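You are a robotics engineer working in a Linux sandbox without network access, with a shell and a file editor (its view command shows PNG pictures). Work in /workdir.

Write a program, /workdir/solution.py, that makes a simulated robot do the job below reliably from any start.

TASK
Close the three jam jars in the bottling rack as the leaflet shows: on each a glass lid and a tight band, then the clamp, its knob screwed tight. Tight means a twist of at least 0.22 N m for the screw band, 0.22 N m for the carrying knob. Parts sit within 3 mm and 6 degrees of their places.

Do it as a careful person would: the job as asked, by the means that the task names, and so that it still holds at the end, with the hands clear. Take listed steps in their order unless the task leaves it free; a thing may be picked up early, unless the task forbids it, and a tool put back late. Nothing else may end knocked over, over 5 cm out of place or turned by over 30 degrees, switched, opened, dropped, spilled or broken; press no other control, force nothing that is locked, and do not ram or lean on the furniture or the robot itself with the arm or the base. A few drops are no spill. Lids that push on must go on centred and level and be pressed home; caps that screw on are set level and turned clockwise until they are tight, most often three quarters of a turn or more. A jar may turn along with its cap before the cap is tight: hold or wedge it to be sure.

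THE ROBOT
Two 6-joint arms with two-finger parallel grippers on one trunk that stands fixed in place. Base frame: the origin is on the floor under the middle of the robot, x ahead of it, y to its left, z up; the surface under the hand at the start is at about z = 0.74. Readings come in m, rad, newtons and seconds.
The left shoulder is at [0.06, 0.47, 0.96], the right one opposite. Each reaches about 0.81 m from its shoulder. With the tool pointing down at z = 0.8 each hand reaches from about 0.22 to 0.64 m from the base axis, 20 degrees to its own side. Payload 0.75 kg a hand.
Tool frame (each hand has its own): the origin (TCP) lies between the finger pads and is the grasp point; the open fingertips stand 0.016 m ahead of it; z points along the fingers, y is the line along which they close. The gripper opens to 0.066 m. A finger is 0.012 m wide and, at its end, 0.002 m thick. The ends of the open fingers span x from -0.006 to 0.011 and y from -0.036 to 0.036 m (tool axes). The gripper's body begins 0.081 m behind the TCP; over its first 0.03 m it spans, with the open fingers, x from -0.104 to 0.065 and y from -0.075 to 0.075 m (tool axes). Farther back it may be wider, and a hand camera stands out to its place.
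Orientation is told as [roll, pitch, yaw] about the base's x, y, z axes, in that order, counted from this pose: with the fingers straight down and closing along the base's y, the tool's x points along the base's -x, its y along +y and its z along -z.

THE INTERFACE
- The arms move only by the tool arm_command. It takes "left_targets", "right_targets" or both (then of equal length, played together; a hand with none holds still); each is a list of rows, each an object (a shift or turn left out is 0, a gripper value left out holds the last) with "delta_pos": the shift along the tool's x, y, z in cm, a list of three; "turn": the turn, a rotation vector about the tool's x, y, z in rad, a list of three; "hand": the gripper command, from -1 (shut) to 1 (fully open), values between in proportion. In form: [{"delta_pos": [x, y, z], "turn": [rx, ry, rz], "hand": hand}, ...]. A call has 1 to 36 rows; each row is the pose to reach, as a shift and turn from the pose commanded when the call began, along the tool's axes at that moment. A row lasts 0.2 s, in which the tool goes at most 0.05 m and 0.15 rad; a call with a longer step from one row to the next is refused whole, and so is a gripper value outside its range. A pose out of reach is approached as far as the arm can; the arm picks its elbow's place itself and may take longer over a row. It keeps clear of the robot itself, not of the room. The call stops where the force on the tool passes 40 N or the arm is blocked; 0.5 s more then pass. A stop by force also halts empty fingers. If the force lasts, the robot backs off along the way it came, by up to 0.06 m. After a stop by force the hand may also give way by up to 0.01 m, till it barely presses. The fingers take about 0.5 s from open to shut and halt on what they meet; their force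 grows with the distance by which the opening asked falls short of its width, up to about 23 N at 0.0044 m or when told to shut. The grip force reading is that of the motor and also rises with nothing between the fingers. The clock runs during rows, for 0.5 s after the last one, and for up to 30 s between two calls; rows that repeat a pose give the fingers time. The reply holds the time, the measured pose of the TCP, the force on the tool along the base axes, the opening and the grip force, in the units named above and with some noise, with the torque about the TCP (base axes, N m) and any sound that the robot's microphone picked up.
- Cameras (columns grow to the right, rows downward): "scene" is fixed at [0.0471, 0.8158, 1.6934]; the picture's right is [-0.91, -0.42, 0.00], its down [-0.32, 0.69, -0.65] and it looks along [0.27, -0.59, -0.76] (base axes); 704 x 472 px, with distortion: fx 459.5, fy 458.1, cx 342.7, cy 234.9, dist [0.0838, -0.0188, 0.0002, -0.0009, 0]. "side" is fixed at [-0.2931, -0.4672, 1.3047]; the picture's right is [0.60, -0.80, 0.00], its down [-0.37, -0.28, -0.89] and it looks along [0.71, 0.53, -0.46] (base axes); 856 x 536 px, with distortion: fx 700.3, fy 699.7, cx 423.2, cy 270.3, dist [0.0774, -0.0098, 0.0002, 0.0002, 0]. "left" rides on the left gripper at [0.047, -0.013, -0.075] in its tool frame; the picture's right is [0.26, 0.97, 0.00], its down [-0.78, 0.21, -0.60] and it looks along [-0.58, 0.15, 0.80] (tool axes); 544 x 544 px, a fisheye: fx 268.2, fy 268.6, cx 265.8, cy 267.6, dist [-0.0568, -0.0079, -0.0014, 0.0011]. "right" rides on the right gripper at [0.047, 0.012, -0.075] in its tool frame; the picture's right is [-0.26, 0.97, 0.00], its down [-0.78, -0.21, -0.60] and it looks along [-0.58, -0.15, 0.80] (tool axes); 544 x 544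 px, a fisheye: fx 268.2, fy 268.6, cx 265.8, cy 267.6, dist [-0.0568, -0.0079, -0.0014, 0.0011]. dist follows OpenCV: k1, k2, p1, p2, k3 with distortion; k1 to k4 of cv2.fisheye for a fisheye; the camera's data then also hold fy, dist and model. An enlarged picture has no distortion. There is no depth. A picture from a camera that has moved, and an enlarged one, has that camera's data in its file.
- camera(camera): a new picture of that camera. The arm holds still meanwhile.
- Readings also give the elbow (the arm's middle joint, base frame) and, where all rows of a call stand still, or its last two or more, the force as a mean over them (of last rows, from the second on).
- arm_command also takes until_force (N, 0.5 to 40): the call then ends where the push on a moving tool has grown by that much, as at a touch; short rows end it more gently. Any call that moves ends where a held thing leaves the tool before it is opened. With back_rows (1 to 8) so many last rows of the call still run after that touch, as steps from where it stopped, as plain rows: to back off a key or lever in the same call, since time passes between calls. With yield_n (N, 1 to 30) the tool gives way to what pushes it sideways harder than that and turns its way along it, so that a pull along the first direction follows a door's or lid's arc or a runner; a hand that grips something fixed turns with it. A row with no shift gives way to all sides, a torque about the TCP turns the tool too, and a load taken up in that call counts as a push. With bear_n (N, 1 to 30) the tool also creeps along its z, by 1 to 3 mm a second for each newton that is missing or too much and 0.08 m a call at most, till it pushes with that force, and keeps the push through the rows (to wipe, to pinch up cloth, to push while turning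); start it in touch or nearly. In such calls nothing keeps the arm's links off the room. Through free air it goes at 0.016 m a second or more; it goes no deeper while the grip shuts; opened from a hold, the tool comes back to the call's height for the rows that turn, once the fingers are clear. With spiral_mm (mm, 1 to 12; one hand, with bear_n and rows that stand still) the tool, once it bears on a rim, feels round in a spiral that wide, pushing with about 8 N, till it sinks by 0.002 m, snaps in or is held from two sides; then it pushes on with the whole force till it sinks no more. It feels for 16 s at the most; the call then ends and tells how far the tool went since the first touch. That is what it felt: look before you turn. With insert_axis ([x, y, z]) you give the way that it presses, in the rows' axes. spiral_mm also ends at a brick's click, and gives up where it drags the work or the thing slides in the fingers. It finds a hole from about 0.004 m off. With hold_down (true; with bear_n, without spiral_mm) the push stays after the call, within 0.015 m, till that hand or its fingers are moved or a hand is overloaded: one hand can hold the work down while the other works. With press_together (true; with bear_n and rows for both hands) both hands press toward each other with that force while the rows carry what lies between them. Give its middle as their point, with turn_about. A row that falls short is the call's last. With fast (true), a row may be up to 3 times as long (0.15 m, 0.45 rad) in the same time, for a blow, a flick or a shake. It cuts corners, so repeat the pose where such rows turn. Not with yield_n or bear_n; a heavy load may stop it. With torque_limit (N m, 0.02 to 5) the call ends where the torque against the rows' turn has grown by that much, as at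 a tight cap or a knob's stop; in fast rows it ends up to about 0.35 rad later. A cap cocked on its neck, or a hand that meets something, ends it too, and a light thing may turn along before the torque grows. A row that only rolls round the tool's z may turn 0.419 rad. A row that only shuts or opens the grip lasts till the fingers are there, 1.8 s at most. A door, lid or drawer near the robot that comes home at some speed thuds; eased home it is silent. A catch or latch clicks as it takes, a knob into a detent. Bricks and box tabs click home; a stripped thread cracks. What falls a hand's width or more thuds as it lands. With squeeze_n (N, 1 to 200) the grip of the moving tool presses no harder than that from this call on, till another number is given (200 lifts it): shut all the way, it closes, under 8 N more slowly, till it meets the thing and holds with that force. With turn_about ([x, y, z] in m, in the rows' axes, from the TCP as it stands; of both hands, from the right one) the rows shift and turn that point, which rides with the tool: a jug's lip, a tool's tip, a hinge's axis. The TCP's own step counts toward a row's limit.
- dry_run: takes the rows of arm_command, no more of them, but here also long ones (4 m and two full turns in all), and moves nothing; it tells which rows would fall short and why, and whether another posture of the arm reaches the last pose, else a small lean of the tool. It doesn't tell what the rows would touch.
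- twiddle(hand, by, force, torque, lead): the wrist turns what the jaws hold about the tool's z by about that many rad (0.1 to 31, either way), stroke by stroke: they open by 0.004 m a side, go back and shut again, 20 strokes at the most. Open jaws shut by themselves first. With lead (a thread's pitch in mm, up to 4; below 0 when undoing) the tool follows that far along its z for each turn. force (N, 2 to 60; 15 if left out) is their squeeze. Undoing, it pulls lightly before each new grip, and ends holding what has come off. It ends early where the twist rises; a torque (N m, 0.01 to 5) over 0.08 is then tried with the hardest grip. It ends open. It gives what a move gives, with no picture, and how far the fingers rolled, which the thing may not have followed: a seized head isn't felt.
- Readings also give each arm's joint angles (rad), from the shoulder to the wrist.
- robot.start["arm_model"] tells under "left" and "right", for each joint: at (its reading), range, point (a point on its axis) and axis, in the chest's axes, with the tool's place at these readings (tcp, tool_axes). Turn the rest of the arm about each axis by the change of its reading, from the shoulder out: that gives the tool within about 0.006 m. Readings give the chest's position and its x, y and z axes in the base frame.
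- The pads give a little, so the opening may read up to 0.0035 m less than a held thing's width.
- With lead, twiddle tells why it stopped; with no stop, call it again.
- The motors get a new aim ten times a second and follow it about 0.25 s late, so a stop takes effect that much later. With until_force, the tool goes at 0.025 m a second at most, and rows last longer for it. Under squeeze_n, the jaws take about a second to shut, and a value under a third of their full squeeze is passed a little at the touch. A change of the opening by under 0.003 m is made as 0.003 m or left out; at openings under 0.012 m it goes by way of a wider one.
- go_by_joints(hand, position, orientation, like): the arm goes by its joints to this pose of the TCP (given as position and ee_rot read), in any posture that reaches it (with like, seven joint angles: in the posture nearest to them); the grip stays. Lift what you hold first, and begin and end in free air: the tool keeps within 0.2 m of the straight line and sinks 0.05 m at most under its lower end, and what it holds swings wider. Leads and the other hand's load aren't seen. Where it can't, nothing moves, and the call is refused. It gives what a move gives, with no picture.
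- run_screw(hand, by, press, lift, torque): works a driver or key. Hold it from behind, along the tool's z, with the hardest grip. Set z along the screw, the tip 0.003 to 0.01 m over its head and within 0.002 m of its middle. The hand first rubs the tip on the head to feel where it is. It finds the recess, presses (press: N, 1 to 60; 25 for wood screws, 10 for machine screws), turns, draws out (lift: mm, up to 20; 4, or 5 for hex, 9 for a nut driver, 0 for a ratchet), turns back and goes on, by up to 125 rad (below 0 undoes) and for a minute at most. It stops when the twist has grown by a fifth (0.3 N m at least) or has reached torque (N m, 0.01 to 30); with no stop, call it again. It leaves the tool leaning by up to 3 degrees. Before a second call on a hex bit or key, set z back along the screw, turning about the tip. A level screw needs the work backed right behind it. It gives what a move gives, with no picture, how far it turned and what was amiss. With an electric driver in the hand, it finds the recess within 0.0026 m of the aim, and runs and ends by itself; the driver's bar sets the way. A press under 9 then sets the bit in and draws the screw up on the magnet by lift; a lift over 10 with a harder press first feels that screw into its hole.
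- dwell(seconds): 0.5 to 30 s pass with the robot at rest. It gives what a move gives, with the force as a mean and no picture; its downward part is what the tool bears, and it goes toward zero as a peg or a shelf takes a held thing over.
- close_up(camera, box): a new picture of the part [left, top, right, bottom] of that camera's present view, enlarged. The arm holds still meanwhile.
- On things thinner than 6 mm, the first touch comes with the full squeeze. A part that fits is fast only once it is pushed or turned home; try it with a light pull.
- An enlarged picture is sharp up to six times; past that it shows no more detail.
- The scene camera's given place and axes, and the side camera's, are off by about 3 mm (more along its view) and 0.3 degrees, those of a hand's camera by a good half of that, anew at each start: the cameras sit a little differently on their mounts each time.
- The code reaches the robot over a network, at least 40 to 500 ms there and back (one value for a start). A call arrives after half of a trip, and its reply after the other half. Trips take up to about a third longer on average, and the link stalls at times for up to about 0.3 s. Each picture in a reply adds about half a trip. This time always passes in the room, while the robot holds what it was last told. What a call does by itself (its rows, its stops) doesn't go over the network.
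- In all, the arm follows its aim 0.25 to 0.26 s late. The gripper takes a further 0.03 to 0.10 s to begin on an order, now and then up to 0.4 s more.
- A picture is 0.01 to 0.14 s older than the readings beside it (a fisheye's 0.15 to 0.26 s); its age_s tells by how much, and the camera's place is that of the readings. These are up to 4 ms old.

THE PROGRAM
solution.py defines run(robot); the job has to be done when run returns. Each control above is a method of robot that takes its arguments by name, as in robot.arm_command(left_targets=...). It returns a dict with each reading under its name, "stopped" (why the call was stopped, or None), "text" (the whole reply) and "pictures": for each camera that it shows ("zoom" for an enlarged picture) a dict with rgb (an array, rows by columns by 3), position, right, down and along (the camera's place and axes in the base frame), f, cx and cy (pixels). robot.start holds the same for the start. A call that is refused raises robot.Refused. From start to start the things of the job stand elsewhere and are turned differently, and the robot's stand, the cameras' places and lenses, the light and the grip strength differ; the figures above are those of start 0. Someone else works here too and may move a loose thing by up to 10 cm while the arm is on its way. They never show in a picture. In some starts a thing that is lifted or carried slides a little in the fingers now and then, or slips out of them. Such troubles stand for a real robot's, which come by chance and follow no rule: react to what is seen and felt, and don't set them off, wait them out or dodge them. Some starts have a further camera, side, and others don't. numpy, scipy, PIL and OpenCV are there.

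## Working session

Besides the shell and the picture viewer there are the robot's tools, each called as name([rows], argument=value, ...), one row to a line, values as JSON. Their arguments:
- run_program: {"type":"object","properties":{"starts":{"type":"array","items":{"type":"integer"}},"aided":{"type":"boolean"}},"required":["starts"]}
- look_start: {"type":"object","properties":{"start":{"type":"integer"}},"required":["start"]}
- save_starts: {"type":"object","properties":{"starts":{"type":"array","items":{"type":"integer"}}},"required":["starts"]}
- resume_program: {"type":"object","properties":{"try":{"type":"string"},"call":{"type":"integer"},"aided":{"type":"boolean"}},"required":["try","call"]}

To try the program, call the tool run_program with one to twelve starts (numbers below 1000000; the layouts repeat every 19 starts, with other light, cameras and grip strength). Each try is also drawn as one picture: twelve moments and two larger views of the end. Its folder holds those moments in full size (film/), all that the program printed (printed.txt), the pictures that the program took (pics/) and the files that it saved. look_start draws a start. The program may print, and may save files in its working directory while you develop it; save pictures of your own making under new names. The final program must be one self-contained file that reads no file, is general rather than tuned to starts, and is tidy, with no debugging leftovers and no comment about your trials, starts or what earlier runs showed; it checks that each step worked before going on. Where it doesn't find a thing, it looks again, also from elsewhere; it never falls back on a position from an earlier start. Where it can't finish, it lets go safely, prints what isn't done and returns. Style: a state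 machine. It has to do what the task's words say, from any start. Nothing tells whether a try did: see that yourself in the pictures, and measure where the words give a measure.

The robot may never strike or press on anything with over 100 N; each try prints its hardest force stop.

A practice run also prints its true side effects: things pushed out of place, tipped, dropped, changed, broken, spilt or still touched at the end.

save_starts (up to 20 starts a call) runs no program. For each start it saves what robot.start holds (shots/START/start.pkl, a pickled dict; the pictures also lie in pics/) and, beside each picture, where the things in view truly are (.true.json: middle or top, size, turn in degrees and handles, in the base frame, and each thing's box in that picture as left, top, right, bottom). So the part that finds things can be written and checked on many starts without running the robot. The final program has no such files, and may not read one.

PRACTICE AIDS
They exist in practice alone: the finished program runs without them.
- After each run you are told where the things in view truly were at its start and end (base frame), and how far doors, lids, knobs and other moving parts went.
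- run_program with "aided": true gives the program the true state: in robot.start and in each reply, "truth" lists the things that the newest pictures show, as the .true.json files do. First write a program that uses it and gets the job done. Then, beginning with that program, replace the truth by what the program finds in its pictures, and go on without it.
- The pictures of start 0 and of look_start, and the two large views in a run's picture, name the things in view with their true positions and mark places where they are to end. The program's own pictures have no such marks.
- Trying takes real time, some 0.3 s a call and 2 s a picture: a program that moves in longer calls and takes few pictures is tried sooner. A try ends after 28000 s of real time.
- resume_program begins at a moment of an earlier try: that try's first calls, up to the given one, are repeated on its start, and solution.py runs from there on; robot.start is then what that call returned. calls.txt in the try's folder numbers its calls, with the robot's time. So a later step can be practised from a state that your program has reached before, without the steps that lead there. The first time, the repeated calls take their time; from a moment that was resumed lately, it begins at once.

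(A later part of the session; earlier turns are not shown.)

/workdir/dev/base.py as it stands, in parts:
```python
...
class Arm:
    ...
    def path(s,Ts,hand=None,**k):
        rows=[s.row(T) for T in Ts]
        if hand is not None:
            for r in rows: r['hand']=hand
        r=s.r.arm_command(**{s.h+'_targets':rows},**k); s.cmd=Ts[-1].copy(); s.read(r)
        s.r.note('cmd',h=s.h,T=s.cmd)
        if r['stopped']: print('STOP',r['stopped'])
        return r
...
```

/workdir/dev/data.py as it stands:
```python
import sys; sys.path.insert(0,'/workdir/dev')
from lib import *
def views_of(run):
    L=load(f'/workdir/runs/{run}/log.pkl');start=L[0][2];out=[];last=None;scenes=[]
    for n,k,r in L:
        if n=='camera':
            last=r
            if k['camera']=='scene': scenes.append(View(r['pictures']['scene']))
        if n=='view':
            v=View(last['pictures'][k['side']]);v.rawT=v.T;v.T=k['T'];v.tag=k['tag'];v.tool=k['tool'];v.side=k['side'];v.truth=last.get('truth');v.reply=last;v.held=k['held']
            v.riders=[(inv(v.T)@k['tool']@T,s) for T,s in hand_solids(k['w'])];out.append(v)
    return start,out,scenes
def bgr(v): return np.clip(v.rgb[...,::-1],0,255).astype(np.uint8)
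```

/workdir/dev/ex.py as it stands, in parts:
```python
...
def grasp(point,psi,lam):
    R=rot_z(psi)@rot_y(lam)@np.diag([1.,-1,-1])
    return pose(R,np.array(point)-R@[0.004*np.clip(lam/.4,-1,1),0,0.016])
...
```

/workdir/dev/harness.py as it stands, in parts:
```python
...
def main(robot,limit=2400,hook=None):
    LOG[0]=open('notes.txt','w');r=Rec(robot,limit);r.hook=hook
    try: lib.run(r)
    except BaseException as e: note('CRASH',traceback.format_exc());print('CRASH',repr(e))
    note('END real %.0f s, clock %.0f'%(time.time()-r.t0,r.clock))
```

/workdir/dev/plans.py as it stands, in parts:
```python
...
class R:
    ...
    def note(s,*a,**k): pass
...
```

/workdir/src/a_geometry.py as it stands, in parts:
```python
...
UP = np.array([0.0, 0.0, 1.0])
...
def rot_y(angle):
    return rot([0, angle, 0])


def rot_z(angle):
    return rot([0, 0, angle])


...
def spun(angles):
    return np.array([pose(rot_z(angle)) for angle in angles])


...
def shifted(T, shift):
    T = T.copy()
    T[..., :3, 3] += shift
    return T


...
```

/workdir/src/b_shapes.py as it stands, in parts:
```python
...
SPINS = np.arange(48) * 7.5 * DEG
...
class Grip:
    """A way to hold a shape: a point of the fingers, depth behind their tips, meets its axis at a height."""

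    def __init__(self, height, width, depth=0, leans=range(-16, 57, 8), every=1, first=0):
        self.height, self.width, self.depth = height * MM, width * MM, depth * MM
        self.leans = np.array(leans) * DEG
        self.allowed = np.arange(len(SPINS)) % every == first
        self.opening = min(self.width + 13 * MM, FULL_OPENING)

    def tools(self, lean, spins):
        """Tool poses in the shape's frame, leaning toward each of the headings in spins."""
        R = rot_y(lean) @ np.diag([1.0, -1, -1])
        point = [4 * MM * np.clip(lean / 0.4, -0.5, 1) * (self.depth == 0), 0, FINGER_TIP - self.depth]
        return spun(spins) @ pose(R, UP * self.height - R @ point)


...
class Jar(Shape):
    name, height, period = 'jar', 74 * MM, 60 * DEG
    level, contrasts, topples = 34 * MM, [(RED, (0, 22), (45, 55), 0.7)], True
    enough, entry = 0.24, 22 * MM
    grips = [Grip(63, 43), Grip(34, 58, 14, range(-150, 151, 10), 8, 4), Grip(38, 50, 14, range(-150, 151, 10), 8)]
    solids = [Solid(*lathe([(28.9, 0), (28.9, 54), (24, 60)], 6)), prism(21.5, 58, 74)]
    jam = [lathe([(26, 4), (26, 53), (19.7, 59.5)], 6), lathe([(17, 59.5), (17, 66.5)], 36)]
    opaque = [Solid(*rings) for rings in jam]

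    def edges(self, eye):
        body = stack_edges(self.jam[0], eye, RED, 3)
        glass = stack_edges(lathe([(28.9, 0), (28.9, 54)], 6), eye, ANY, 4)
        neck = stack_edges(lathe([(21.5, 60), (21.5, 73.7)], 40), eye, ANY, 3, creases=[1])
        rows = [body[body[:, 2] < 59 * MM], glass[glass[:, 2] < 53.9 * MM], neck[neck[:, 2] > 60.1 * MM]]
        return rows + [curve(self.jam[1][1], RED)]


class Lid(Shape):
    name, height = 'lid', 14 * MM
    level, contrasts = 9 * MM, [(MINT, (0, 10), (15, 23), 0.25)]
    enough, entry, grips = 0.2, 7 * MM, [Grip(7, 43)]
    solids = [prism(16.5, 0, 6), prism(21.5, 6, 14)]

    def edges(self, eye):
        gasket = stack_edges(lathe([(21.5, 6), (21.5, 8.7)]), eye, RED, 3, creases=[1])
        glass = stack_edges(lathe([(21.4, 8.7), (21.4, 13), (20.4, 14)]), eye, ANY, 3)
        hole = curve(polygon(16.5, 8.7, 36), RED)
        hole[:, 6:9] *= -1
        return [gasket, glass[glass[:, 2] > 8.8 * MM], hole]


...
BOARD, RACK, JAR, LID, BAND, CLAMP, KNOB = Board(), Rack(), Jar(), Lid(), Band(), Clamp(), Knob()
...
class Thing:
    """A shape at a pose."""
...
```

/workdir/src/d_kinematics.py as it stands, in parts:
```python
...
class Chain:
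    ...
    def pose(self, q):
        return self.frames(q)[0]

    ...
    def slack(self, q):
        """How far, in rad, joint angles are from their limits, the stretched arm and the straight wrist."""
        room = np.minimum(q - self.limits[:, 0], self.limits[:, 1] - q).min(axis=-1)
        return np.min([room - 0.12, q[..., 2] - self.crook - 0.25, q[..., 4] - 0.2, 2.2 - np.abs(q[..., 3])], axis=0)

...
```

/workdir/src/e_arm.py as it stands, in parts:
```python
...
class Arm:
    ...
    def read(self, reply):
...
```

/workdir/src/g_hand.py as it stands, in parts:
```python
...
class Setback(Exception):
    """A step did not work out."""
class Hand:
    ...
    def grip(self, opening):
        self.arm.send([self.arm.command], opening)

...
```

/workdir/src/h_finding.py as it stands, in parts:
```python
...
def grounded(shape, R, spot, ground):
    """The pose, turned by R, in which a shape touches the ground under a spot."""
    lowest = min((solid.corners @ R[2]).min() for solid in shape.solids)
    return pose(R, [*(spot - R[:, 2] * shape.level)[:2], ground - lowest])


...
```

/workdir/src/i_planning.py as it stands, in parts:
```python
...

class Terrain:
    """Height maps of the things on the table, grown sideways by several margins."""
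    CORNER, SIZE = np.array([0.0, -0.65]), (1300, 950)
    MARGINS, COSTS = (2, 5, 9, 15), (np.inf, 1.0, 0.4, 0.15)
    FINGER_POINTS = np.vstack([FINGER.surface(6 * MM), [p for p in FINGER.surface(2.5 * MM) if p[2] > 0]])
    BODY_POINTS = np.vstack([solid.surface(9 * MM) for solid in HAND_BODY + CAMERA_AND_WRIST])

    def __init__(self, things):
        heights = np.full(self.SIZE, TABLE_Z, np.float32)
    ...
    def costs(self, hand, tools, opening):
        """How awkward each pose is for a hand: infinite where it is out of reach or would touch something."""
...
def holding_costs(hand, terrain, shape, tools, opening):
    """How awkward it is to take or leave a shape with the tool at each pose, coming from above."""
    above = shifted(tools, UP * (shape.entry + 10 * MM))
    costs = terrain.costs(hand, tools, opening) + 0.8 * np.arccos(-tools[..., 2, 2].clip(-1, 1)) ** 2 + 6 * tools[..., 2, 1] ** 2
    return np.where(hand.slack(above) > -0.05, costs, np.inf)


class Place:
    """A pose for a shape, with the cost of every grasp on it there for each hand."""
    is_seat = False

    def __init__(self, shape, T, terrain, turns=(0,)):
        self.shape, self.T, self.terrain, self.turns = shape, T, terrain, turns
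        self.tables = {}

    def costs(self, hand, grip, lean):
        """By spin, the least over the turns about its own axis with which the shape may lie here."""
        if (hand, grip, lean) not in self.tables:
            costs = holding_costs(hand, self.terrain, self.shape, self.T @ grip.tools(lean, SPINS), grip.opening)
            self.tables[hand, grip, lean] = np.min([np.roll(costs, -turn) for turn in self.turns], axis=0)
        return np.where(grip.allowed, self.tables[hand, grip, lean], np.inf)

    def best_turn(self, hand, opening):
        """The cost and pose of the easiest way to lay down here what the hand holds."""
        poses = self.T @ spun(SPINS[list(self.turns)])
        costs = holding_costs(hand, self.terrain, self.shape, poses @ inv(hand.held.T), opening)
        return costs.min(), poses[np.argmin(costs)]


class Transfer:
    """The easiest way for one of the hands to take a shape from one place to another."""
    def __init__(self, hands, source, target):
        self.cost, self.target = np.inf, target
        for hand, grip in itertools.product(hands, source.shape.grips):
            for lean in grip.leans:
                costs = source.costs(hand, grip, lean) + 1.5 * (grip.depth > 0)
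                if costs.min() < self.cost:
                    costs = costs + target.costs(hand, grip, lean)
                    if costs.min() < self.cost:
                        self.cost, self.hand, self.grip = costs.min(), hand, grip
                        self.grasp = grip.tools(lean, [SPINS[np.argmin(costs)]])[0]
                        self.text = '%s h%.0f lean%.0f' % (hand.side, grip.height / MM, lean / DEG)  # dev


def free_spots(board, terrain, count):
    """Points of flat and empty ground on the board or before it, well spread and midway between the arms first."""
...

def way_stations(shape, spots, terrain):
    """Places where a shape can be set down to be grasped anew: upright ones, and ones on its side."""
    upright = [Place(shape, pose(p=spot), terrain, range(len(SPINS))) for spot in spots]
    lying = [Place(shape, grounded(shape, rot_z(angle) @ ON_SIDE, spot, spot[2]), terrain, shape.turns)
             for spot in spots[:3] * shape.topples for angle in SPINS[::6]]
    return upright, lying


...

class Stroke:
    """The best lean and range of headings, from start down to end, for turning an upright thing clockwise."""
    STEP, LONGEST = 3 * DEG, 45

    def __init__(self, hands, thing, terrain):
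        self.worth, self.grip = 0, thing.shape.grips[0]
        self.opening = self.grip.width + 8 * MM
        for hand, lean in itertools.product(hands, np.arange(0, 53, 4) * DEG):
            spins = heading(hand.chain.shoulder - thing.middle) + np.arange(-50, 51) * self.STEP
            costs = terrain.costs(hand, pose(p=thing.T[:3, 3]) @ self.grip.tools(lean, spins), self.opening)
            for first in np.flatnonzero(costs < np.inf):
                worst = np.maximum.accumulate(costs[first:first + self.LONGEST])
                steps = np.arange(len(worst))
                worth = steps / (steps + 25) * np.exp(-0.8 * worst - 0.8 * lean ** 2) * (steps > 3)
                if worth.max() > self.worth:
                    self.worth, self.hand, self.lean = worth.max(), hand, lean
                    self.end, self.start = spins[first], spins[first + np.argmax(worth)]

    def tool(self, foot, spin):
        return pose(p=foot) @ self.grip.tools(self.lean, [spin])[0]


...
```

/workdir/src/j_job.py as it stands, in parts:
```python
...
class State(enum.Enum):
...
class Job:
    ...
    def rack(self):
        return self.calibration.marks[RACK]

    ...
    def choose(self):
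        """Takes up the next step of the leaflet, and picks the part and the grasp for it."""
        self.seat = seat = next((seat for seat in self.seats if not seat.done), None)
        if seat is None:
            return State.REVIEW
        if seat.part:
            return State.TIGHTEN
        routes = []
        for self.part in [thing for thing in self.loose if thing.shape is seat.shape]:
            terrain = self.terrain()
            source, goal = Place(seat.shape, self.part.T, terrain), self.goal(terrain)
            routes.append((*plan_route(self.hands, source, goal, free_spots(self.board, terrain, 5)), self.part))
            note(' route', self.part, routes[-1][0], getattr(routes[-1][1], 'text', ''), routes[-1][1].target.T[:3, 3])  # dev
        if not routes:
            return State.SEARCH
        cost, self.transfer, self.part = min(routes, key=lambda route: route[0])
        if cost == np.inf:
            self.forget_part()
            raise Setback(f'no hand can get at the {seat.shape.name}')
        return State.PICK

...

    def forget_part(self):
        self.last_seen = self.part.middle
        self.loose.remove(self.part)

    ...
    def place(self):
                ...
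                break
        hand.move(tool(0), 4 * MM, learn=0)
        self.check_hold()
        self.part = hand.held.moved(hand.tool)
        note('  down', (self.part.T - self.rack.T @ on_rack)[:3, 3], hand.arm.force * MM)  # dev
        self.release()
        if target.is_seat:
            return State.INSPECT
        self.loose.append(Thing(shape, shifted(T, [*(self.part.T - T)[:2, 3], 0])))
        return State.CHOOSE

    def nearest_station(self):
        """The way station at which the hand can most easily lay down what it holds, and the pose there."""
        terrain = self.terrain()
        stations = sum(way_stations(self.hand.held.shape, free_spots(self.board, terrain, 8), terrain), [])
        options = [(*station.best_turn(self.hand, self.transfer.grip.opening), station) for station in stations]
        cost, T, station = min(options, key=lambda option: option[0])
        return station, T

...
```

```bash
cd /workdir; python3 - <<'E'
s=open('src/d_kinematics.py').read()
s=s.replace("room - 0.12,","2 * (room - 0.03),")
open('src/d_kinematics.py','w').write(s)
s=open('src/b_shapes.py').read()
s=s.replace("grips = [Grip(63, 43), Grip(34, 58, 14, range(-150, 151, 10), 8, 4), Grip(38, 50, 14, range(-150, 151, 10), 8)]",
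"""grips = [Grip(63, 43)] + [Grip(height, width, depth, range(-150, 151, 6), 8, first)
                              for height, depth in ((34, 12), (22, 6)) for width, first in ((58, 4), (50, 0))]""")
s=s.replace("[Grip(7, 43)]","[Grip(7, 43, leans=range(-24, 73, 6))]").replace("leans=range(-16, 57, 8)","leans=range(-18, 55, 6)")
open('src/b_shapes.py','w').write(s)
s=open('src/i_planning.py').read()
a=s.index("def way_stations");b=s.index("class Stroke")
s=s[:a]+'''def way_stations(shape, board, terrain):
    """Places where a shape can be left to be grasped anew: those where it ends upright, and those on its side."""
    upright, lying = [], []
    for spot in free_spots(board, terrain, 4):
        level = Place(shape, pose(p=spot), terrain, range(len(SPINS)))
        upright.append(level)
        for R in spun(SPINS[::6])[:, :3, :3]:
            if shape.topples:
                lying.append(Place(shape, grounded(shape, R @ ON_SIDE, spot, spot[2]), terrain, shape.turns))
            elif shape is not CLAMP:
                T = grounded(shape, R @ rot_y(22 * DEG), spot, spot[2])
                upright.append(Place(shape, T, terrain, level.turns, falls_to=level))
    return upright, lying


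def routes(hands, source, goal, board, changes):
    """Yields the cost and the first transfer of routes to the goal with so many changes of grasp."""
    if changes == 0:
        direct = Transfer(hands, source, goal)
        yield direct.cost, direct
        return
    upright, lying = way_stations(source.shape, board, source.terrain)
    onward = {station: Transfer(hands, station.falls_to or station, goal).cost + 0.8 * bool(station.falls_to)
              for station in upright}
    for station in upright if changes == 1 else lying:
        first = Transfer(hands, source, station)
        if first.cost < np.inf:
            rest = onward[station] if changes == 1 else min(Transfer(hands, station, then).cost + onward[then]
                                                            for then in upright)
            yield first.cost + changes * CHANGE_COST + rest, first


'''+s[b:]
s=s.replace("turns=(0,)):\n        self.shape, self.T, self.terrain, self.turns = shape, T, terrain, turns","turns=(0,), falls_to=None, is_seat=False):\n        self.shape, self.T, self.terrain, self.turns = shape, T, terrain, turns\n        self.falls_to, self.is_seat = falls_to, is_seat").replace("\n    is_seat = False","")
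s=s.replace("class Terrain:","CHANGE_COST = 1.2\n\n\nclass Terrain:")
s=s.replace("+ 1.5 * (grip.depth > 0)","+ grip.cost")
open('src/i_planning.py','w').write(s)
s=open('src/b_shapes.py').read()
s=s.replace("every=1, first=0):","every=1, first=0, cost=0):").replace("        self.leans = np.array(leans) * DEG","        self.leans, self.cost = np.array(leans) * DEG, cost")
s=s.replace("8, first)\n                              for height, depth in ((34, 12), (22, 6)) for","8, first, cost)\n                              for height, depth, cost in ((34, 12, 1), (22, 6, 1.6)) for")
open('src/b_shapes.py','w').write(s)
s=open('src/j_job.py').read()
a=s.index("        routes = []");b=s.index("    def forget_part")
s=s[:a]+'''        parts = [thing for thing in self.loose if thing.shape is seat.shape]
        if not parts:
            return State.SEARCH
        best = np.inf, None, parts[0]
        for changes, self.part in itertools.product(range(3), parts):
            if best[0] > changes * (CHANGE_COST + 0.4):
                terrain = self.terrain()
                source = Place(seat.shape, self.part.T, terrain)
                goal = Place(seat.shape, self.rack.T @ seat.T, terrain, seat.shape.turns, is_seat=True)
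                options = [(*route, self.part) for route in routes(self.hands, source, goal, self.board, changes)]
                best = min([best, *options], key=lambda option: option[0])
        cost, self.transfer, self.part = best
        if not self.transfer:
            self.forget_part()
            raise Setback(f'no hand can get at the {seat.shape.name}')
        note(' route', self.part, cost, self.transfer.text, self.transfer.target.T[:3, 3])  # dev
        return State.PICK

'''+s[b:]
s=s.replace("free_spots(self.board, terrain, 8), terrain)","self.board, terrain)")
s=s.replace("        self.loose.append(Thing(shape, shifted(T, [*(self.part.T - T)[:2, 3], 0])))","        self.loose.append(Thing(shape, shifted(target.falls_to.T if target.falls_to else T, [*(self.part.T - T)[:2, 3], 0])))")
open('src/j_job.py','w').write(s)
E
export OMP_NUM_THREADS=1; (python3 dev/plans.py 100 101 95 > tmp/1.txt 2>&1 & python3 dev/plans.py 104 110 113 > tmp/2.txt 2>&1; wait); cat tmp/1.txt tmp/2.txt | grep -E "==|VIA|no hand|cost [2-9]|t[3-9][0-9]|Err|line"
```

```text
===== 100 5 48 s 11 ['jar(346 301 777) t0 <err(-3.7 -1.6 -3.7) t13 y5.9>']
jar(727 223 780) t52  cost 1.6 left h34 lean96 VIA (339 50 765) t90 127s
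lid(463 420 753) t31  cost 0.3 left h7 lean-12  1s
lid(692 384 754) t43  cost 2.0 left h7 lean60  3s
===== 101 6 28 s 11 []
no hand can get at the jar 36s
lid(442 367 754) t36  cost 0.3 left h7 lean36  1s
===== 95 0 40 s 11 []
lid(379 277 754) t40  cost 0.5 left h7 lean36  1s
lid(692 294 755) t37  cost 1.1 left h7 lean60  0s
===== 104 9 35 s 11 []
jar(745 224 765) t91  cost 2.5 left h34 lean138 VIA (329 224 765) t90 108s
lid(458 420 754) t32  cost 0.3 left h7 lean-18  1s
band(515 -165 761) t0  cost 0.0 right h7 lean0 VIA (305 -0.0 740) t0  stroke left lean 8 30..-75 6s
===== 110 15 31 s 11 []
jar(753 316 764) t88  cost 2.1 left h34 lean-132 VIA (304 274 765) t90 101s
===== 113 18 31 s 11 []
jar(445 245 789) t0  cost 0.0 left h63 lean0 VIA (305 -0.0 740) t0 25s
lid(693 249 755) t37  cost 1.3 left h7 lean60  0s
```

```bash
cd /workdir; python3 - <<'E'
s=open('src/b_shapes.py').read()
s=s.replace("((34, 12, 1), (22, 6, 1.6))","((34, 12, 1), (23, 6, 1.6), (14, 3, 2.6))")
open('src/b_shapes.py','w').write(s)
s=open('src/a_geometry.py').read()
s=s.replace('''    return np.array([pose(rot_z(angle)) for angle in angles])
''','''    poses = np.tile(np.eye(4), (len(angles), 1, 1))
    poses[:, :3, :3] = Rotation.from_rotvec(np.outer(angles, UP)).as_matrix()
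    return poses
''')
open('src/a_geometry.py','w').write(s)
s=open('src/i_planning.py').read()
s=s.replace('''            costs = holding_costs(hand, self.terrain, self.shape, self.T @ grip.tools(lean, SPINS), grip.opening)
''','''            costs, tools = np.full(len(SPINS), np.inf), self.T @ grip.tools(lean, SPINS)
            downward = grip.allowed & (tools[:, 2, 2] < -0.25) & (np.abs(tools[:, 2, 1]) < 0.45)
            if downward.any():
                costs[downward] = holding_costs(hand, self.terrain, self.shape, tools[downward], grip.opening)
''').replace("return np.where(grip.allowed, self.tables[hand, grip, lean], np.inf)","return self.tables[hand, grip, lean]")
s=s.replace("np.min([np.roll(costs, -turn) for turn in self.turns], axis=0)","np.resize(costs.reshape(len(self.turns), -1).min(axis=0), len(SPINS))")
open('src/i_planning.py','w').write(s)
E
export OMP_NUM_THREADS=1; (python3 dev/plans.py 101 > tmp/1.txt 2>&1 & python3 -m cProfile -s tottime dev/plans.py 104 > tmp/2.txt 2>&1; wait); cat tmp/1.txt; head -32 tmp/2.txt | cut -c1-140
```

```text
===== 101 6 27 s 11 []
jar(592 234 789) t0  cost 0.3 left h63 lean24  2s
jar(601 337 789) t0  cost 0.0 left h63 lean0  1s
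jar(744 210 764) t92  cost 4.5 left h14 lean144 VIA (305 191 765) t90 9s
lid(344 339 747) t0  cost 0.3 left h7 lean-24  1s
lid(515 268 759) t0  cost 0.0 left h7 lean0  1s
lid(442 367 754) t36  cost 0.3 left h7 lean36  0s
band(331 -96 750) t0  cost 0.3 left h7 lean24   stroke left lean 24 42..9 1s
band(330 -180 749) t0  cost 1.0 left h7 lean36   stroke left lean 12 36..-72 1s
band(504 -219 762) t0  cost 0.1 right h7 lean12   stroke right lean 20 54..-51 1s
clamp(604 -150 760) t0  cost 0.5 right h8 lean30  0s
knob(405 211 769) t0  cost 0.1 left h21 lean12   stroke left lean 20 57..-57 1s
322 0.4930870532989502
===== 104 9 32 s 11 []
jar(479 331 789) t0  cost 0.1 left h63 lean-12  2s
jar(665 364 789) t0  cost 0.1 left h63 lean12  1s
jar(745 224 765) t91  cost 2.5 left h34 lean138 VIA (329 224 765) t90 18s
lid(583 359 759) t0  cost 0.1 left h7 lean12  1s
lid(401 336 759) t0  cost 0.0 left h7 lean0  1s
lid(458 420 754) t32  cost 0.3 left h7 lean-18  0s
band(432 -81 761) t0  cost 0.4 left h7 lean24   stroke left lean 16 54..-3 1s
band(515 -165 761) t0  cost 0.0 right h7 lean0 VIA (305 -0.0 740) t0  stroke left lean 8 30..-75 4s
band(413 -194 762) t0  cost 0.3 right h7 lean24   stroke left lean 0 -27..-120 1s
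clamp(604 -100 760) t0  cost 1.0 right h8 lean42  0s
knob(345 -134 757) t0  cost 0.4 left h21 lean24   stroke left lean 8 66..-66 1s
252 0.41377782821655273
         9709879 function calls (9695131 primitive calls) in 62.850 seconds

   Ordered by: internal time

   ncalls  tottime  percall  cumtime  percall filename:lineno(function)
      288   10.840    0.038   10.840    0.038 {filter2D}
   413349    5.816    0.000    5.816    0.000 {method 'reduce' of 'numpy.ufunc' objects}
    13257    4.480    0.000   15.534    0.001 i_planning.py:31(costs)
    32313    3.331    0.000    5.592    0.000 a_geometry.py:128(hides)
     1677    2.651    0.002    2.651    0.002 {dilate}
    45591    2.462    0.000    4.833    0.000 i_planning.py:27(heights)
   103060    2.340    0.000    2.365    0.000 a_geometry.py:72(apply)
    26408    2.273    0.000    4.468    0.000 d_kinematics.py:39(joints)
     8310    1.555    0.000    1.557    0.000 c_vision.py:24(project)
    54473    1.385    0.000    1.457    0.000 shape_base.py:380(stack)
    30138    1.371    0.000    1.371    0.000 {Rodrigues}
   141477    1.366    0.000    1.371    0.000 _methods.py:98(_clip)
    46241    1.307    0.000    2.382    0.000 i_planning.py:24(cells)
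     1569    1.085    0.001    3.098    0.002 c_vision.py:87(measure)
```

```bash
cd /workdir; cat > solution.py <<'E'
import sys; sys.path.insert(0,'/workdir/dev')
import harness
def run(robot): harness.main(robot,2400)
E
```

```text
(no output)
```

run_program(starts=[207,198,197], aided=true)

```text
start 207: the program ran to its end; ended at 1802 s after 897 calls; force stops 3, the hardest at 40 N; side effects: bottling jar2 is still touched; bottling band1 is still touched; picture: runs/011_start207/film.png
truly, at the start (base frame, m): plum jam jar middle [0.356, 0.357, 0.777], turned -144.0 degrees; glass lid middle [0.452, 0.427, 0.75], turned 107.0 degrees; plum jam jar middle [0.681, 0.226, 0.789], turned 90.0 degrees; glass lid middle [0.441, 0.302, 0.759], turned -87.0 degrees; plum jam jar middle [0.622, 0.355, 0.789], turned -33.0 degrees; glass lid middle [0.53, 0.268, 0.759], turned -45.0 degrees; three-armed clamp middle [0.618, -0.1, 0.76], turned -90.0 degrees; screw band middle [0.358, -0.194, 0.75], turned -71.0 degrees; screw band middle [0.491, -0.197, 0.762], turned 83.0 degrees; screw band middle [0.355, -0.101, 0.75], turned 7.0 degrees; carrying knob middle [0.471, -0.119, 0.769], turned -40.0 degrees; bottling rack middle [0.495, 0.1, 0.814], turned -90.0 degrees; preserving board middle [0.535, 0.1, 0.746], turned -90.0 degrees; gingerbread figure middle [0.42, 0.303, 0.567], turned -90.0 degrees
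truly, at the end (base frame, m): plum jam jar middle [0.565, 0.092, 0.799], turned 28.0 degrees; glass lid middle [0.565, 0.093, 0.837], turned -154.0 degrees; plum jam jar middle [0.472, 0.042, 0.799], turned 148.0 degrees; glass lid middle [0.471, 0.043, 0.837], turned 33.0 degrees; plum jam jar middle [0.476, 0.133, 0.808], turned 89.0 degrees; glass lid middle [0.471, 0.095, 0.813], turned 174.0 degrees; three-armed clamp middle [0.625, -0.106, 0.76], turned -90.0 degrees; screw band middle [0.358, -0.194, 0.75], turned -71.0 degrees; screw band middle [0.47, 0.096, 0.813], turned 167.0 degrees; screw band middle [0.565, 0.092, 0.836], turned -172.0 degrees; carrying knob middle [0.477, -0.125, 0.769], turned -41.0 degrees; bottling rack middle [0.504, 0.094, 0.814], turned -92.0 degrees; preserving board middle [0.543, 0.094, 0.746], turned -90.0 degrees; gingerbread figure middle [0.42, 0.303, 0.567], turned -90.0 degrees; pastry board middle [0.53, 0.1, 0.534], turned -90.0 degrees; grooved house base middle [0.57, 0.1, 0.543], turned -90.0 degrees
truly, parts that move: linen top drawer slides from 0 (shut) to 230 (open) mm: 0 at the start, 0 to 0 on the way, 0 at the end; linen second drawer slides from 0 (shut) to 230 (open) mm: 0 at the start, 0 to 0 on the way, 0 at the end
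pick: the fingers do not get down to the jar
pick: the fingers do not get down to the jar
pick: the fingers do not get down to the jar
pick: the jar is not where it was
pick: the fingers do not get down to the jar
pick: the fingers do not get down to the jar
pick: the fingers do not get down to the jar
pick: the jar is not where it was
pick: the fingers do not get down to the lid
pick: the lid is not where it was
pick: the fingers have missed the lid
pick: the fingers do not get down to the lid
pick: the fingers do not get down to the lid
CRASH SystemExit('time limit')

start 198: the program ran to its end; ended at 1762 s after 841 calls; force stops 3, the hardest at 40 N; side effects: none; picture: runs/011_start198/film.png
truly, at the start (base frame, m): plum jam jar middle [0.342, 0.145, 0.777], turned 160.0 degrees; glass lid middle [0.446, 0.253, 0.759], turned -134.0 degrees; plum jam jar middle [0.665, 0.141, 0.789], turned 164.0 degrees; glass lid middle [0.35, 0.309, 0.747], turned -109.0 degrees; plum jam jar middle [0.633, 0.296, 0.789], turned -153.0 degrees; glass lid middle [0.452, 0.138, 0.759], turned -16.0 degrees; three-armed clamp middle [0.646, -0.211, 0.76], turned 10.0 degrees; screw band middle [0.433, -0.307, 0.762], turned 54.0 degrees; screw band middle [0.331, -0.112, 0.75], turned -111.0 degrees; screw band middle [0.405, -0.22, 0.762], turned 113.0 degrees; carrying knob middle [0.477, -0.163, 0.769], turned -47.0 degrees; bottling rack middle [0.495, 0.0, 0.814], turned -90.0 degrees; preserving board middle [0.535, 0.0, 0.746], turned -90.0 degrees
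truly, at the end (base frame, m): plum jam jar middle [0.584, -0.019, 0.799], turned 86.0 degrees; glass lid middle [0.583, -0.019, 0.837], turned 146.0 degrees; plum jam jar middle [0.557, 0.075, 0.787], turned 32.0 degrees; glass lid middle [0.488, -0.067, 0.837], turned 80.0 degrees; plum jam jar middle [0.487, -0.066, 0.799], turned -95.0 degrees; glass lid middle [0.578, 0.043, 0.787], turned -151.0 degrees; three-armed clamp middle [0.665, -0.226, 0.76], turned 9.0 degrees; screw band middle [0.577, 0.043, 0.787], turned 32.0 degrees; screw band middle [0.584, -0.019, 0.836], turned 70.0 degrees; screw band middle [0.487, -0.066, 0.836], turned 74.0 degrees; carrying knob middle [0.496, -0.175, 0.769], turned -48.0 degrees; bottling rack middle [0.522, -0.015, 0.814], turned -94.0 degrees; preserving board middle [0.557, -0.014, 0.746], turned -91.0 degrees; pastry board middle [0.53, 0.0, 0.534], turned -90.0 degrees; jam batch leaflet middle [0.882, -0.018, 0.873], turned -89.0 degrees; gingerbread roof panel middle [0.547, -0.248, 0.544], turned 0.0 degrees
inspect: the lid sits badly
CRASH SystemExit('time limit')

start 197: the program ran to its end; ended at 1767 s after 666 calls; force stops 0; side effects: none; picture: runs/011_start197/film.png
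truly, at the start (base frame, m): plum jam jar middle [0.46, 0.265, 0.789], turned 73.0 degrees; glass lid middle [0.494, 0.369, 0.759], turned -11.0 degrees; plum jam jar middle [0.313, 0.285, 0.765], turned 173.0 degrees; glass lid middle [0.572, 0.384, 0.759], turned -115.0 degrees; plum jam jar middle [0.65, 0.193, 0.789], turned -10.0 degrees; glass lid middle [0.652, 0.269, 0.759], turned 105.0 degrees; three-armed clamp middle [0.618, -0.1, 0.76], turned -90.0 degrees; screw band middle [0.371, -0.123, 0.758], turned 170.0 degrees; screw band middle [0.436, -0.219, 0.759], turned 99.0 degrees; screw band middle [0.516, -0.22, 0.759], turned 137.0 degrees; carrying knob middle [0.357, -0.019, 0.757], turned -172.0 degrees; bottling rack middle [0.495, 0.1, 0.814], turned -90.0 degrees; preserving board middle [0.535, 0.1, 0.746], turned -90.0 degrees
truly, at the end (base frame, m): plum jam jar middle [0.557, 0.101, 0.799], turned -90.0 degrees; glass lid middle [0.494, 0.369, 0.759], turned -11.0 degrees; plum jam jar middle [0.313, 0.285, 0.765], turned 173.0 degrees; glass lid middle [0.572, 0.384, 0.759], turned -115.0 degrees; plum jam jar middle [0.464, 0.047, 0.799], turned -150.0 degrees; glass lid middle [0.662, 0.276, 0.759], turned 111.0 degrees; three-armed clamp middle [0.618, -0.1, 0.76], turned -90.0 degrees; screw band middle [0.371, -0.123, 0.758], turned 170.0 degrees; screw band middle [0.436, -0.219, 0.759], turned 99.0 degrees; screw band middle [0.516, -0.22, 0.759], turned 137.0 degrees; carrying knob middle [0.357, -0.019, 0.757], turned -172.0 degrees
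truly, parts that move: linen top drawer slides from 0 (shut) to 230 (open) mm: 0 at the start, 0 to 0 on the way, 0 at the end; pantry left door turns from 0 (shut) to 110 (open) degrees: 0 at the start, 0 to 0 on the way, 0 at the end; pantry right door turns from 0 (shut) to 110 (open) degrees: 0 at the start, 0 to 0 on the way, 0 at the end
pick: the fingers do not get down to the jar
pick: the fingers do not get down to the jar
pick: the fingers do not get down to the jar
pick: the fingers do not get down to the jar
pick: the fingers do not get down to the jar
pick: the jar is not where it was
pick: the jar is not where it was
pick: the fingers do not get down to the jar
pick: the jar is not where it was
pick: the jar is not where it was
pick: the jar is not where it was
pick: the jar is not where it was
pick: the fingers do not get down to the jar
place: the jar has slipped out of the fingers
pick: the fingers do not get down to the jar
pick: the fingers do not get down to the jar
pick: the fingers do not get down to the jar
pick: the fingers do not get down to the jar
pick: the fingers do not get down to the jar
pick: the fingers do not get down to the jar
pick: the fingers do not get down to the jar
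pick: the fingers do not get down to the jar
pick: the fingers do not get down to the jar
pick: the fingers do not get down to the jar
pick: the fingers do not get down to the jar
pick: the fingers do not get down to the jar
not done: jar, lid, lid, lid, band, band, band, clamp, knob
```

```bash
cd /workdir; grep -v cand runs/011_start198/notes.txt | head -130 | cut -c1-190
```

```text
LOCATE t=0 #0
rack 0.47 board 0.50
board(532 7.6 746) t0 rack(492 4.5 814) t0
SURVEY t=6 #5
 look #8 (-0.6 2.5 -0.1 -0.6 -5.4 -7.1)  rack n358 q0.50 x1 board n124 q0.62 x2
 look #10 (-0.6 0.5 0.1 2.2 1.0 -1.1)  rack n369 q0.47 x0 board n140 q0.64 x1
 look #12 (0.0 1.1 1.0 3.7 0.5 4.8)  rack n342 q0.46 x3 board n161 q0.71 x0
 look #14 (0.6 1.7 -0.7 1.5 -3.5 -0.7)  rack n222 q0.47 x2 board n118 q0.64 x1
 look #17 (-0.8 0.3 0.4 1.0 1.4 0.3)  rack n372 q0.43 x1 board n175 q0.62 x1
 look #20 (0.2 0.8 0.5 1.0 -0.3 0.8)  rack n361 q0.49 x1 board n175 q0.64 x0
 look #22 (0.5 -0.6 -0.1 -0.7 -0.4 -0.4)  rack n212 q0.40 x1 board n85 q0.73 x2
 look #24 (-0.3 -0.1 0.3 0.3 -0.5 0.9)  rack n378 q0.46 x1 board n154 q0.62 x0
 look #29 (-4.4 11.0 -3.2 -1.9 60 41)  rack n377 q0.49 x2 board n125 q0.69 x2
 look #31 (-0.8 1.4 -2.5 0.4 0.7 -2.7)  rack n312 q0.46 x2 board n136 q0.59 x1
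 look #33 (2.6 1.3 0.5 0.3 0.5 -1.0)  rack n347 q0.47 x3 board n135 q0.65 x1
 look #35 (0.1 -0.4 0.4 2.4 0.7 1.4)  rack n146 q0.41 x0 board n101 q0.59 x1
 look #37 (-0.0 -0.4 -0.7 -1.2 1.2 0.8)  rack n376 q0.45 x1 board n119 q0.60 x1
 look #39 (-0.1 0.9 0.5 0.5 -0.9 0.7)  rack n339 q0.44 x1 board n136 q0.62 x1
 look #41 (-0.2 -0.2 -0.5 -0.6 1.5 -0.1)  rack n0 q0.00 x0 board n65 q0.46 x0
 look #43 (0.1 0.0 0.0 0.7 -0.1 1.2)  rack n368 q0.46 x1 board n135 q0.61 x0
board(532 4.5 746) t0 <err(-3.3 4.5 0.0) t0 y0.4> rack(492 4.2 814) t0 <err(-3.1 4.2 0.0) t0 y0.5>
CHOOSE t=113 #43
 route jar(338 148 777) t0 <err(-3.9 3.1 0.1) t0 y-0.2> 0.73 left h63 lean30 (554 4.7 762)
PICK t=113 #43
 look #45 (-0.6 0.7 -0.1 1.3 2.9 -1.1)  rack n80 q0.45 x1 board n42 q0.62 x0
  measure n200 q0.41 x0.2 (-0.6 0.6 0.5 0.9 -3.0 14.1) jar(337 149 778) t0 <err(-4.6 3.7 0.7) t0 y0.6>
  settle (-0.1 -0.4 -1.0) #47
  down (-0.8 0.1 -1.4) (0.9 0.6 5.5)
  settle (0.4 0.0 0.4) #51
  shut 42.20 (0.4 0.4 0.3) jar(337 149 778) t0 <err(-4.6 3.7 0.7) t0 y0.6>
 look #54 (-0.5 -0.1 0.1 -1.3 2.0 0.3)  rack n78 q0.44 x0 board n19 q0.52 x1
  measure n185 q0.46 x0.3 (-0.5 0.1 0.2 -0.0 0.5 2.7) jar(337 147 805) t0 <err(-4.9 4.1 0.8) t0 y0.8>
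PLACE t=158 #54
  place cost 0.51
 look #57 (0.1 -0.3 0.6 0.7 -2.7 -0.0)  rack n151 q0.45 x1 board n36 q0.62 x1
  measure n189 q0.46 x2.3 (1.1 -0.4 -1.2 -3.5 -10.1 -47) jar(554 8.8 839) t0 <err(-3.2 4.8 0.3) t0 y0.4>
  settle (-0.7 -0.5 -1.9) #64
 look #65 (-0.0 0.0 -0.1 0.2 0.2 -0.1)  rack n152 q0.49 x0 board n33 q0.58 x0
  measure n156 q0.44 x0.0 (0.1 -0.0 -0.1 -1.2 -0.5 -7.1) jar(554 4.3 824) t0 <err(-3.1 4.3 -0.1) t0 y0.8>
  hover (-0.2 -0.5 25)
 look #67 (-0.2 -0.0 0.1 0.0 0.4 -0.0)  rack n154 q0.47 x1 board n19 q0.52 x0
  measure n73 q0.41 x0.1 (-0.3 -0.1 0.1 -5.6 11.3 1.2) jar(554 4.3 799) t1 <err(-2.9 4.3 -0.1) t0 y0.2>
  down (-0.3 -0.5 -0.1) (-4.4 5.7 5.5)
INSPECT t=184 #71
 look #72 (-0.0 0.1 -0.5 -0.2 0.3 0.6)  rack n187 q0.42 x1 board n52 q0.64 x0
  measure n133 q0.38 x0.3 (0.3 -0.3 0.7 0.2 -17.8 4.9) jar(554 4.2 800) t1 <err(-2.6 4.2 0.7) t0 y0.5>
  seated (1.0 -0.3 0.8) 1.02
CHOOSE t=184 #72
 route jar(629 301 789) t0 <err(-3.9 5.2 -0.4) t0 y0.9> 0.58 left h63 lean30 (461 -50 762)
PICK t=184 #72
 look #75 (0.4 0.0 0.4 -3.1 0.1 3.1)  rack n0 q0.00 x0 board n57 q0.40 x1
  measure n201 q0.43 x0.2 (-1.1 0.1 0.4 -4.8 -1.0 2.7) jar(628 301 789) t0 <err(-4.9 5.3 -0.0) t0 y1.0>
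  settle (-1.1 -0.1 -1.4) #77
  down (-0.8 -1.2 0.8) (4.2 -0.4 5.6)
  settle (0.1 -0.6 -0.6) #83
  shut 42.20 (-0.2 -0.2 -1.1) jar(628 301 789) t0 <err(-4.9 5.3 -0.0) t0 y1.0>
 look #86 (-0.0 -0.0 -0.0 0.1 -0.0 -0.1)  rack n0 q0.00 x0 board n28 q0.28 x0
  measure n184 q0.50 x0.2 (-0.0 0.4 0.1 -0.5 7.0 -10.0) jar(628 303 815) t0 <err(-5.1 5.7 -0.0) t0 y0.6>
PLACE t=209 #86
  place cost 0.39
 look #89 (0.2 0.0 0.4 0.3 -1.5 -0.3)  rack n212 q0.53 x1 board n35 q0.67 x0
  measure n185 q0.45 x0.0 (-0.2 0.1 -0.1 -0.8 -5.2 2.1) jar(459 -49 841) t0 <err(-3.2 4.4 -0.0) t1 y0.3>
  settle (-0.2 -0.4 0.2) #93
 look #94 (-0.1 -0.1 0.2 -0.7 -0.1 0.8)  rack n218 q0.50 x1 board n31 q0.62 x0
  measure n185 q0.45 x0.0 (0.0 -0.0 -0.0 4.2 0.8 0.3) jar(462 -50 826) t0 <err(-3.2 3.6 1.3) t1 y0.4>
  hover (0.2 -0.5 27)
 look #96 (0.1 -0.1 -0.2 -0.1 0.0 -0.0)  rack n215 q0.47 x0 board n33 q0.53 x0
  measure n137 q0.36 x0.7 (-0.2 -0.0 0.1 -4.8 53 2.9) jar(461 -50 800) t3 <err(-3.5 3.5 0.4) t0 y0.3>
  down (-3.1 -0.7 1.5) (-1.4 3.3 2.6)
INSPECT t=235 #100
 look #101 (-0.0 0.2 -0.9 0.1 0.6 0.8)  rack n357 q0.43 x3 board n54 q0.66 x0
  measure n146 q0.34 x0.6 (-0.8 -0.6 1.0 -4.6 -6.7 -25) jar(461 -50 800) t0 <err(-2.3 3.6 1.0) t0 y-1.2>
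  seated (-0.5 -0.8 1.0) 0.47
CHOOSE t=235 #101
 route jar(663 146 789) t0 <err(-2.2 4.5 -0.1) t0 y4.1> 0.49 left h63 lean30 (461 58 762)
PICK t=235 #101
 look #103 (-0.1 0.0 0.2 0.9 0.2 -1.1)  rack n19 q0.44 x0 board n48 q0.68 x0
  measure n205 q0.33 x0.9 (-1.3 1.1 -0.3 -4.0 -6.1 -44) jar(662 147 789) t0 <err(-3.4 5.6 -0.3) t0 y1.5>
  settle (-1.4 0.5 -1.2) #109
  down (-1.2 0.5 -0.8) (-8.6 3.8 3.7)
  settle (-1.0 -0.8 -1.2) #115
  shut 42.20 (-0.6 -0.4 -0.7) jar(662 147 789) t0 <err(-3.4 6.6 -0.3) t1 y1.5>
 look #118 (0.3 0.1 -0.4 0.3 -0.7 0.4)  rack n45 q0.35 x1 board n33 q0.64 x0
  measure n187 q0.41 x0.4 (-0.9 0.4 0.4 -6.5 12.2 -7.6) jar(659 148 811) t1 <err(-3.3 5.6 -0.1) t1 y1.0>
PLACE t=260 #118
  place cost 0.23
 look #120 (-0.1 0.0 0.8 -1.0 -1.3 -0.5)  rack n334 q0.44 x1 board n58 q0.56 x0
  measure n188 q0.44 x0.0 (-0.1 -0.1 -0.1 1.3 0.5 -5.8) jar(460 58 844) t1 <err(-3.9 4.1 0.3) t1 y1.2>
  settle (-0.0 0.0 -0.3) #123
 look #124 (-0.0 -0.0 0.1 0.9 -0.2 0.3)  rack n340 q0.40 x1 board n47 q0.56 x0
  measure n187 q0.46 x0.0 (0.0 -0.1 -0.1 -0.0 1.7 -4.5) jar(461 57 825) t0 <err(-3.4 3.3 0.2) t1 y0.1>
  hover (0.1 -0.3 26)
 look #126 (0.0 -0.2 -0.1 0.0 0.4 -0.0)  rack n303 q0.36 x1 board n46 q0.62 x0
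  measure n115 q0.42 x0.1 (-0.1 0.3 0.1 3.8 -0.0 8.8) jar(461 59 799) t0 <err(-3.2 3.5 0.5) t0 y1.0>
  down (0.2 1.1 0.5) (2.1 -1.5 5.2)
INSPECT t=281 #130
 look #131 (0.1 0.0 -0.2 -0.4 -0.0 0.6)  rack n560 q0.38 x0 board n81 q0.57 x0
  measure n133 q0.47 x0.3 (0.3 0.8 0.7 -1.4 0.7 -7.9) jar(461 58 800) t0 <err(-3.0 4.4 0.7) t0 y0.5>
  seated (0.3 0.8 0.7) 0.09
CHOOSE t=281 #131
 route lid(442 257 758) t0 <err(-4.1 3.8 -0.8) t0> 0.71 left h7 lean36 (554 4.5 830)
PICK t=281 #131
 look #134 (0.3 0.3 0.2 1.3 -0.4 0.9)  rack n0 q0.00 x0 board n33 q0.63 x1
  measure n138 q0.51 x0.1 (-0.6 0.2 0.1 -0.0 -3.5 0.0) lid(441 257 758) t0 <err(-4.8 4.1 -0.7) t0>
  settle (-0.4 -0.8 0.5) #136
  down (-0.1 0.7 0.1) (-9.9 10.8 5.6)
  settle (-0.1 0.7 0.1) #137
  shut 41.10 (1.6 -0.4 -0.0) lid(441 257 758) t0 <err(-6.8 5.1 -0.7) t1>
 look #140 (-0.0 -0.0 -0.0 -0.1 0.0 -0.1)  rack n0 q0.00 x0 board n23 q0.60 x3
  measure n113 q0.54 x0.2 (0.0 0.2 0.8 -4.7 -7.7 0.3) lid(442 254 791) t2 <err(-5.2 5.0 -0.1) t2>
PLACE t=306 #140
  place cost 0.40
 look #142 (-0.1 -0.4 -0.2 -0.8 -0.2 0.2)  rack n279 q0.41 x1 board n85 q0.68 x1
  measure n113 q0.50 x0.0 (-0.1 -0.1 -0.0 -6.2 -0.8 0.1) lid(552 5.8 865) t0 <err(-1.9 4.8 -0.5) t0>
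  settle (-0.8 -0.3 -1.6) #149
 look #150 (-0.0 -0.1 -0.2 -0.3 0.4 0.5)  rack n236 q0.40 x2 board n79 q0.64 x0
  measure n90 q0.40 x0.0 (-0.2 -0.0 0.1 -1.3 2.0 -0.1) lid(553 4.1 848) t0 <err(-2.5 4.1 -0.4) t0>
  hover (-0.6 -0.5 10.3)
 look #152 (0.2 0.1 0.7 -0.0 0.1 -0.1)  rack n213 q0.38 x4 board n74 q0.61 x2
  measure n50 q0.47 x0.0 (-0.1 -0.0 0.1 -1.7 -1.8 0.0) lid(554 5.1 841) t0 <err(-2.7 4.1 0.1) t0>
  down (0.2 0.5 3.8) (0.6 -0.1 4.0)
INSPECT t=330 #156
 look #157 (-0.1 -0.0 -0.4 -0.2 -0.2 -0.2)  rack n299 q0.34 x1 board n92 q0.65 x0
  measure n138 q0.50 x0.2 (0.0 0.8 -0.2 -2.4 8.5 0.0) lid(554 5.4 837) t1 <err(-2.9 4.4 0.1) t0>
  seated (-0.0 0.8 -0.2) 0.51
CHOOSE t=330 #157
 route lid(346 311 747) t0 <err(-4.2 2.3 -0.1) t0> 0.49 left h7 lean-24 (461 -50 830)
PICK t=330 #157
 look #159 (0.4 -0.4 -0.3 -0.0 0.6 -0.9)  rack n0 q0.00 x0 board n28 q0.52 x2
  measure n132 q0.43 x0.6 (-0.9 1.1 -1.2 -3.4 4.0 0.0) lid(345 312 746) t0 <err(-5.1 3.4 -1.3) t0>
```

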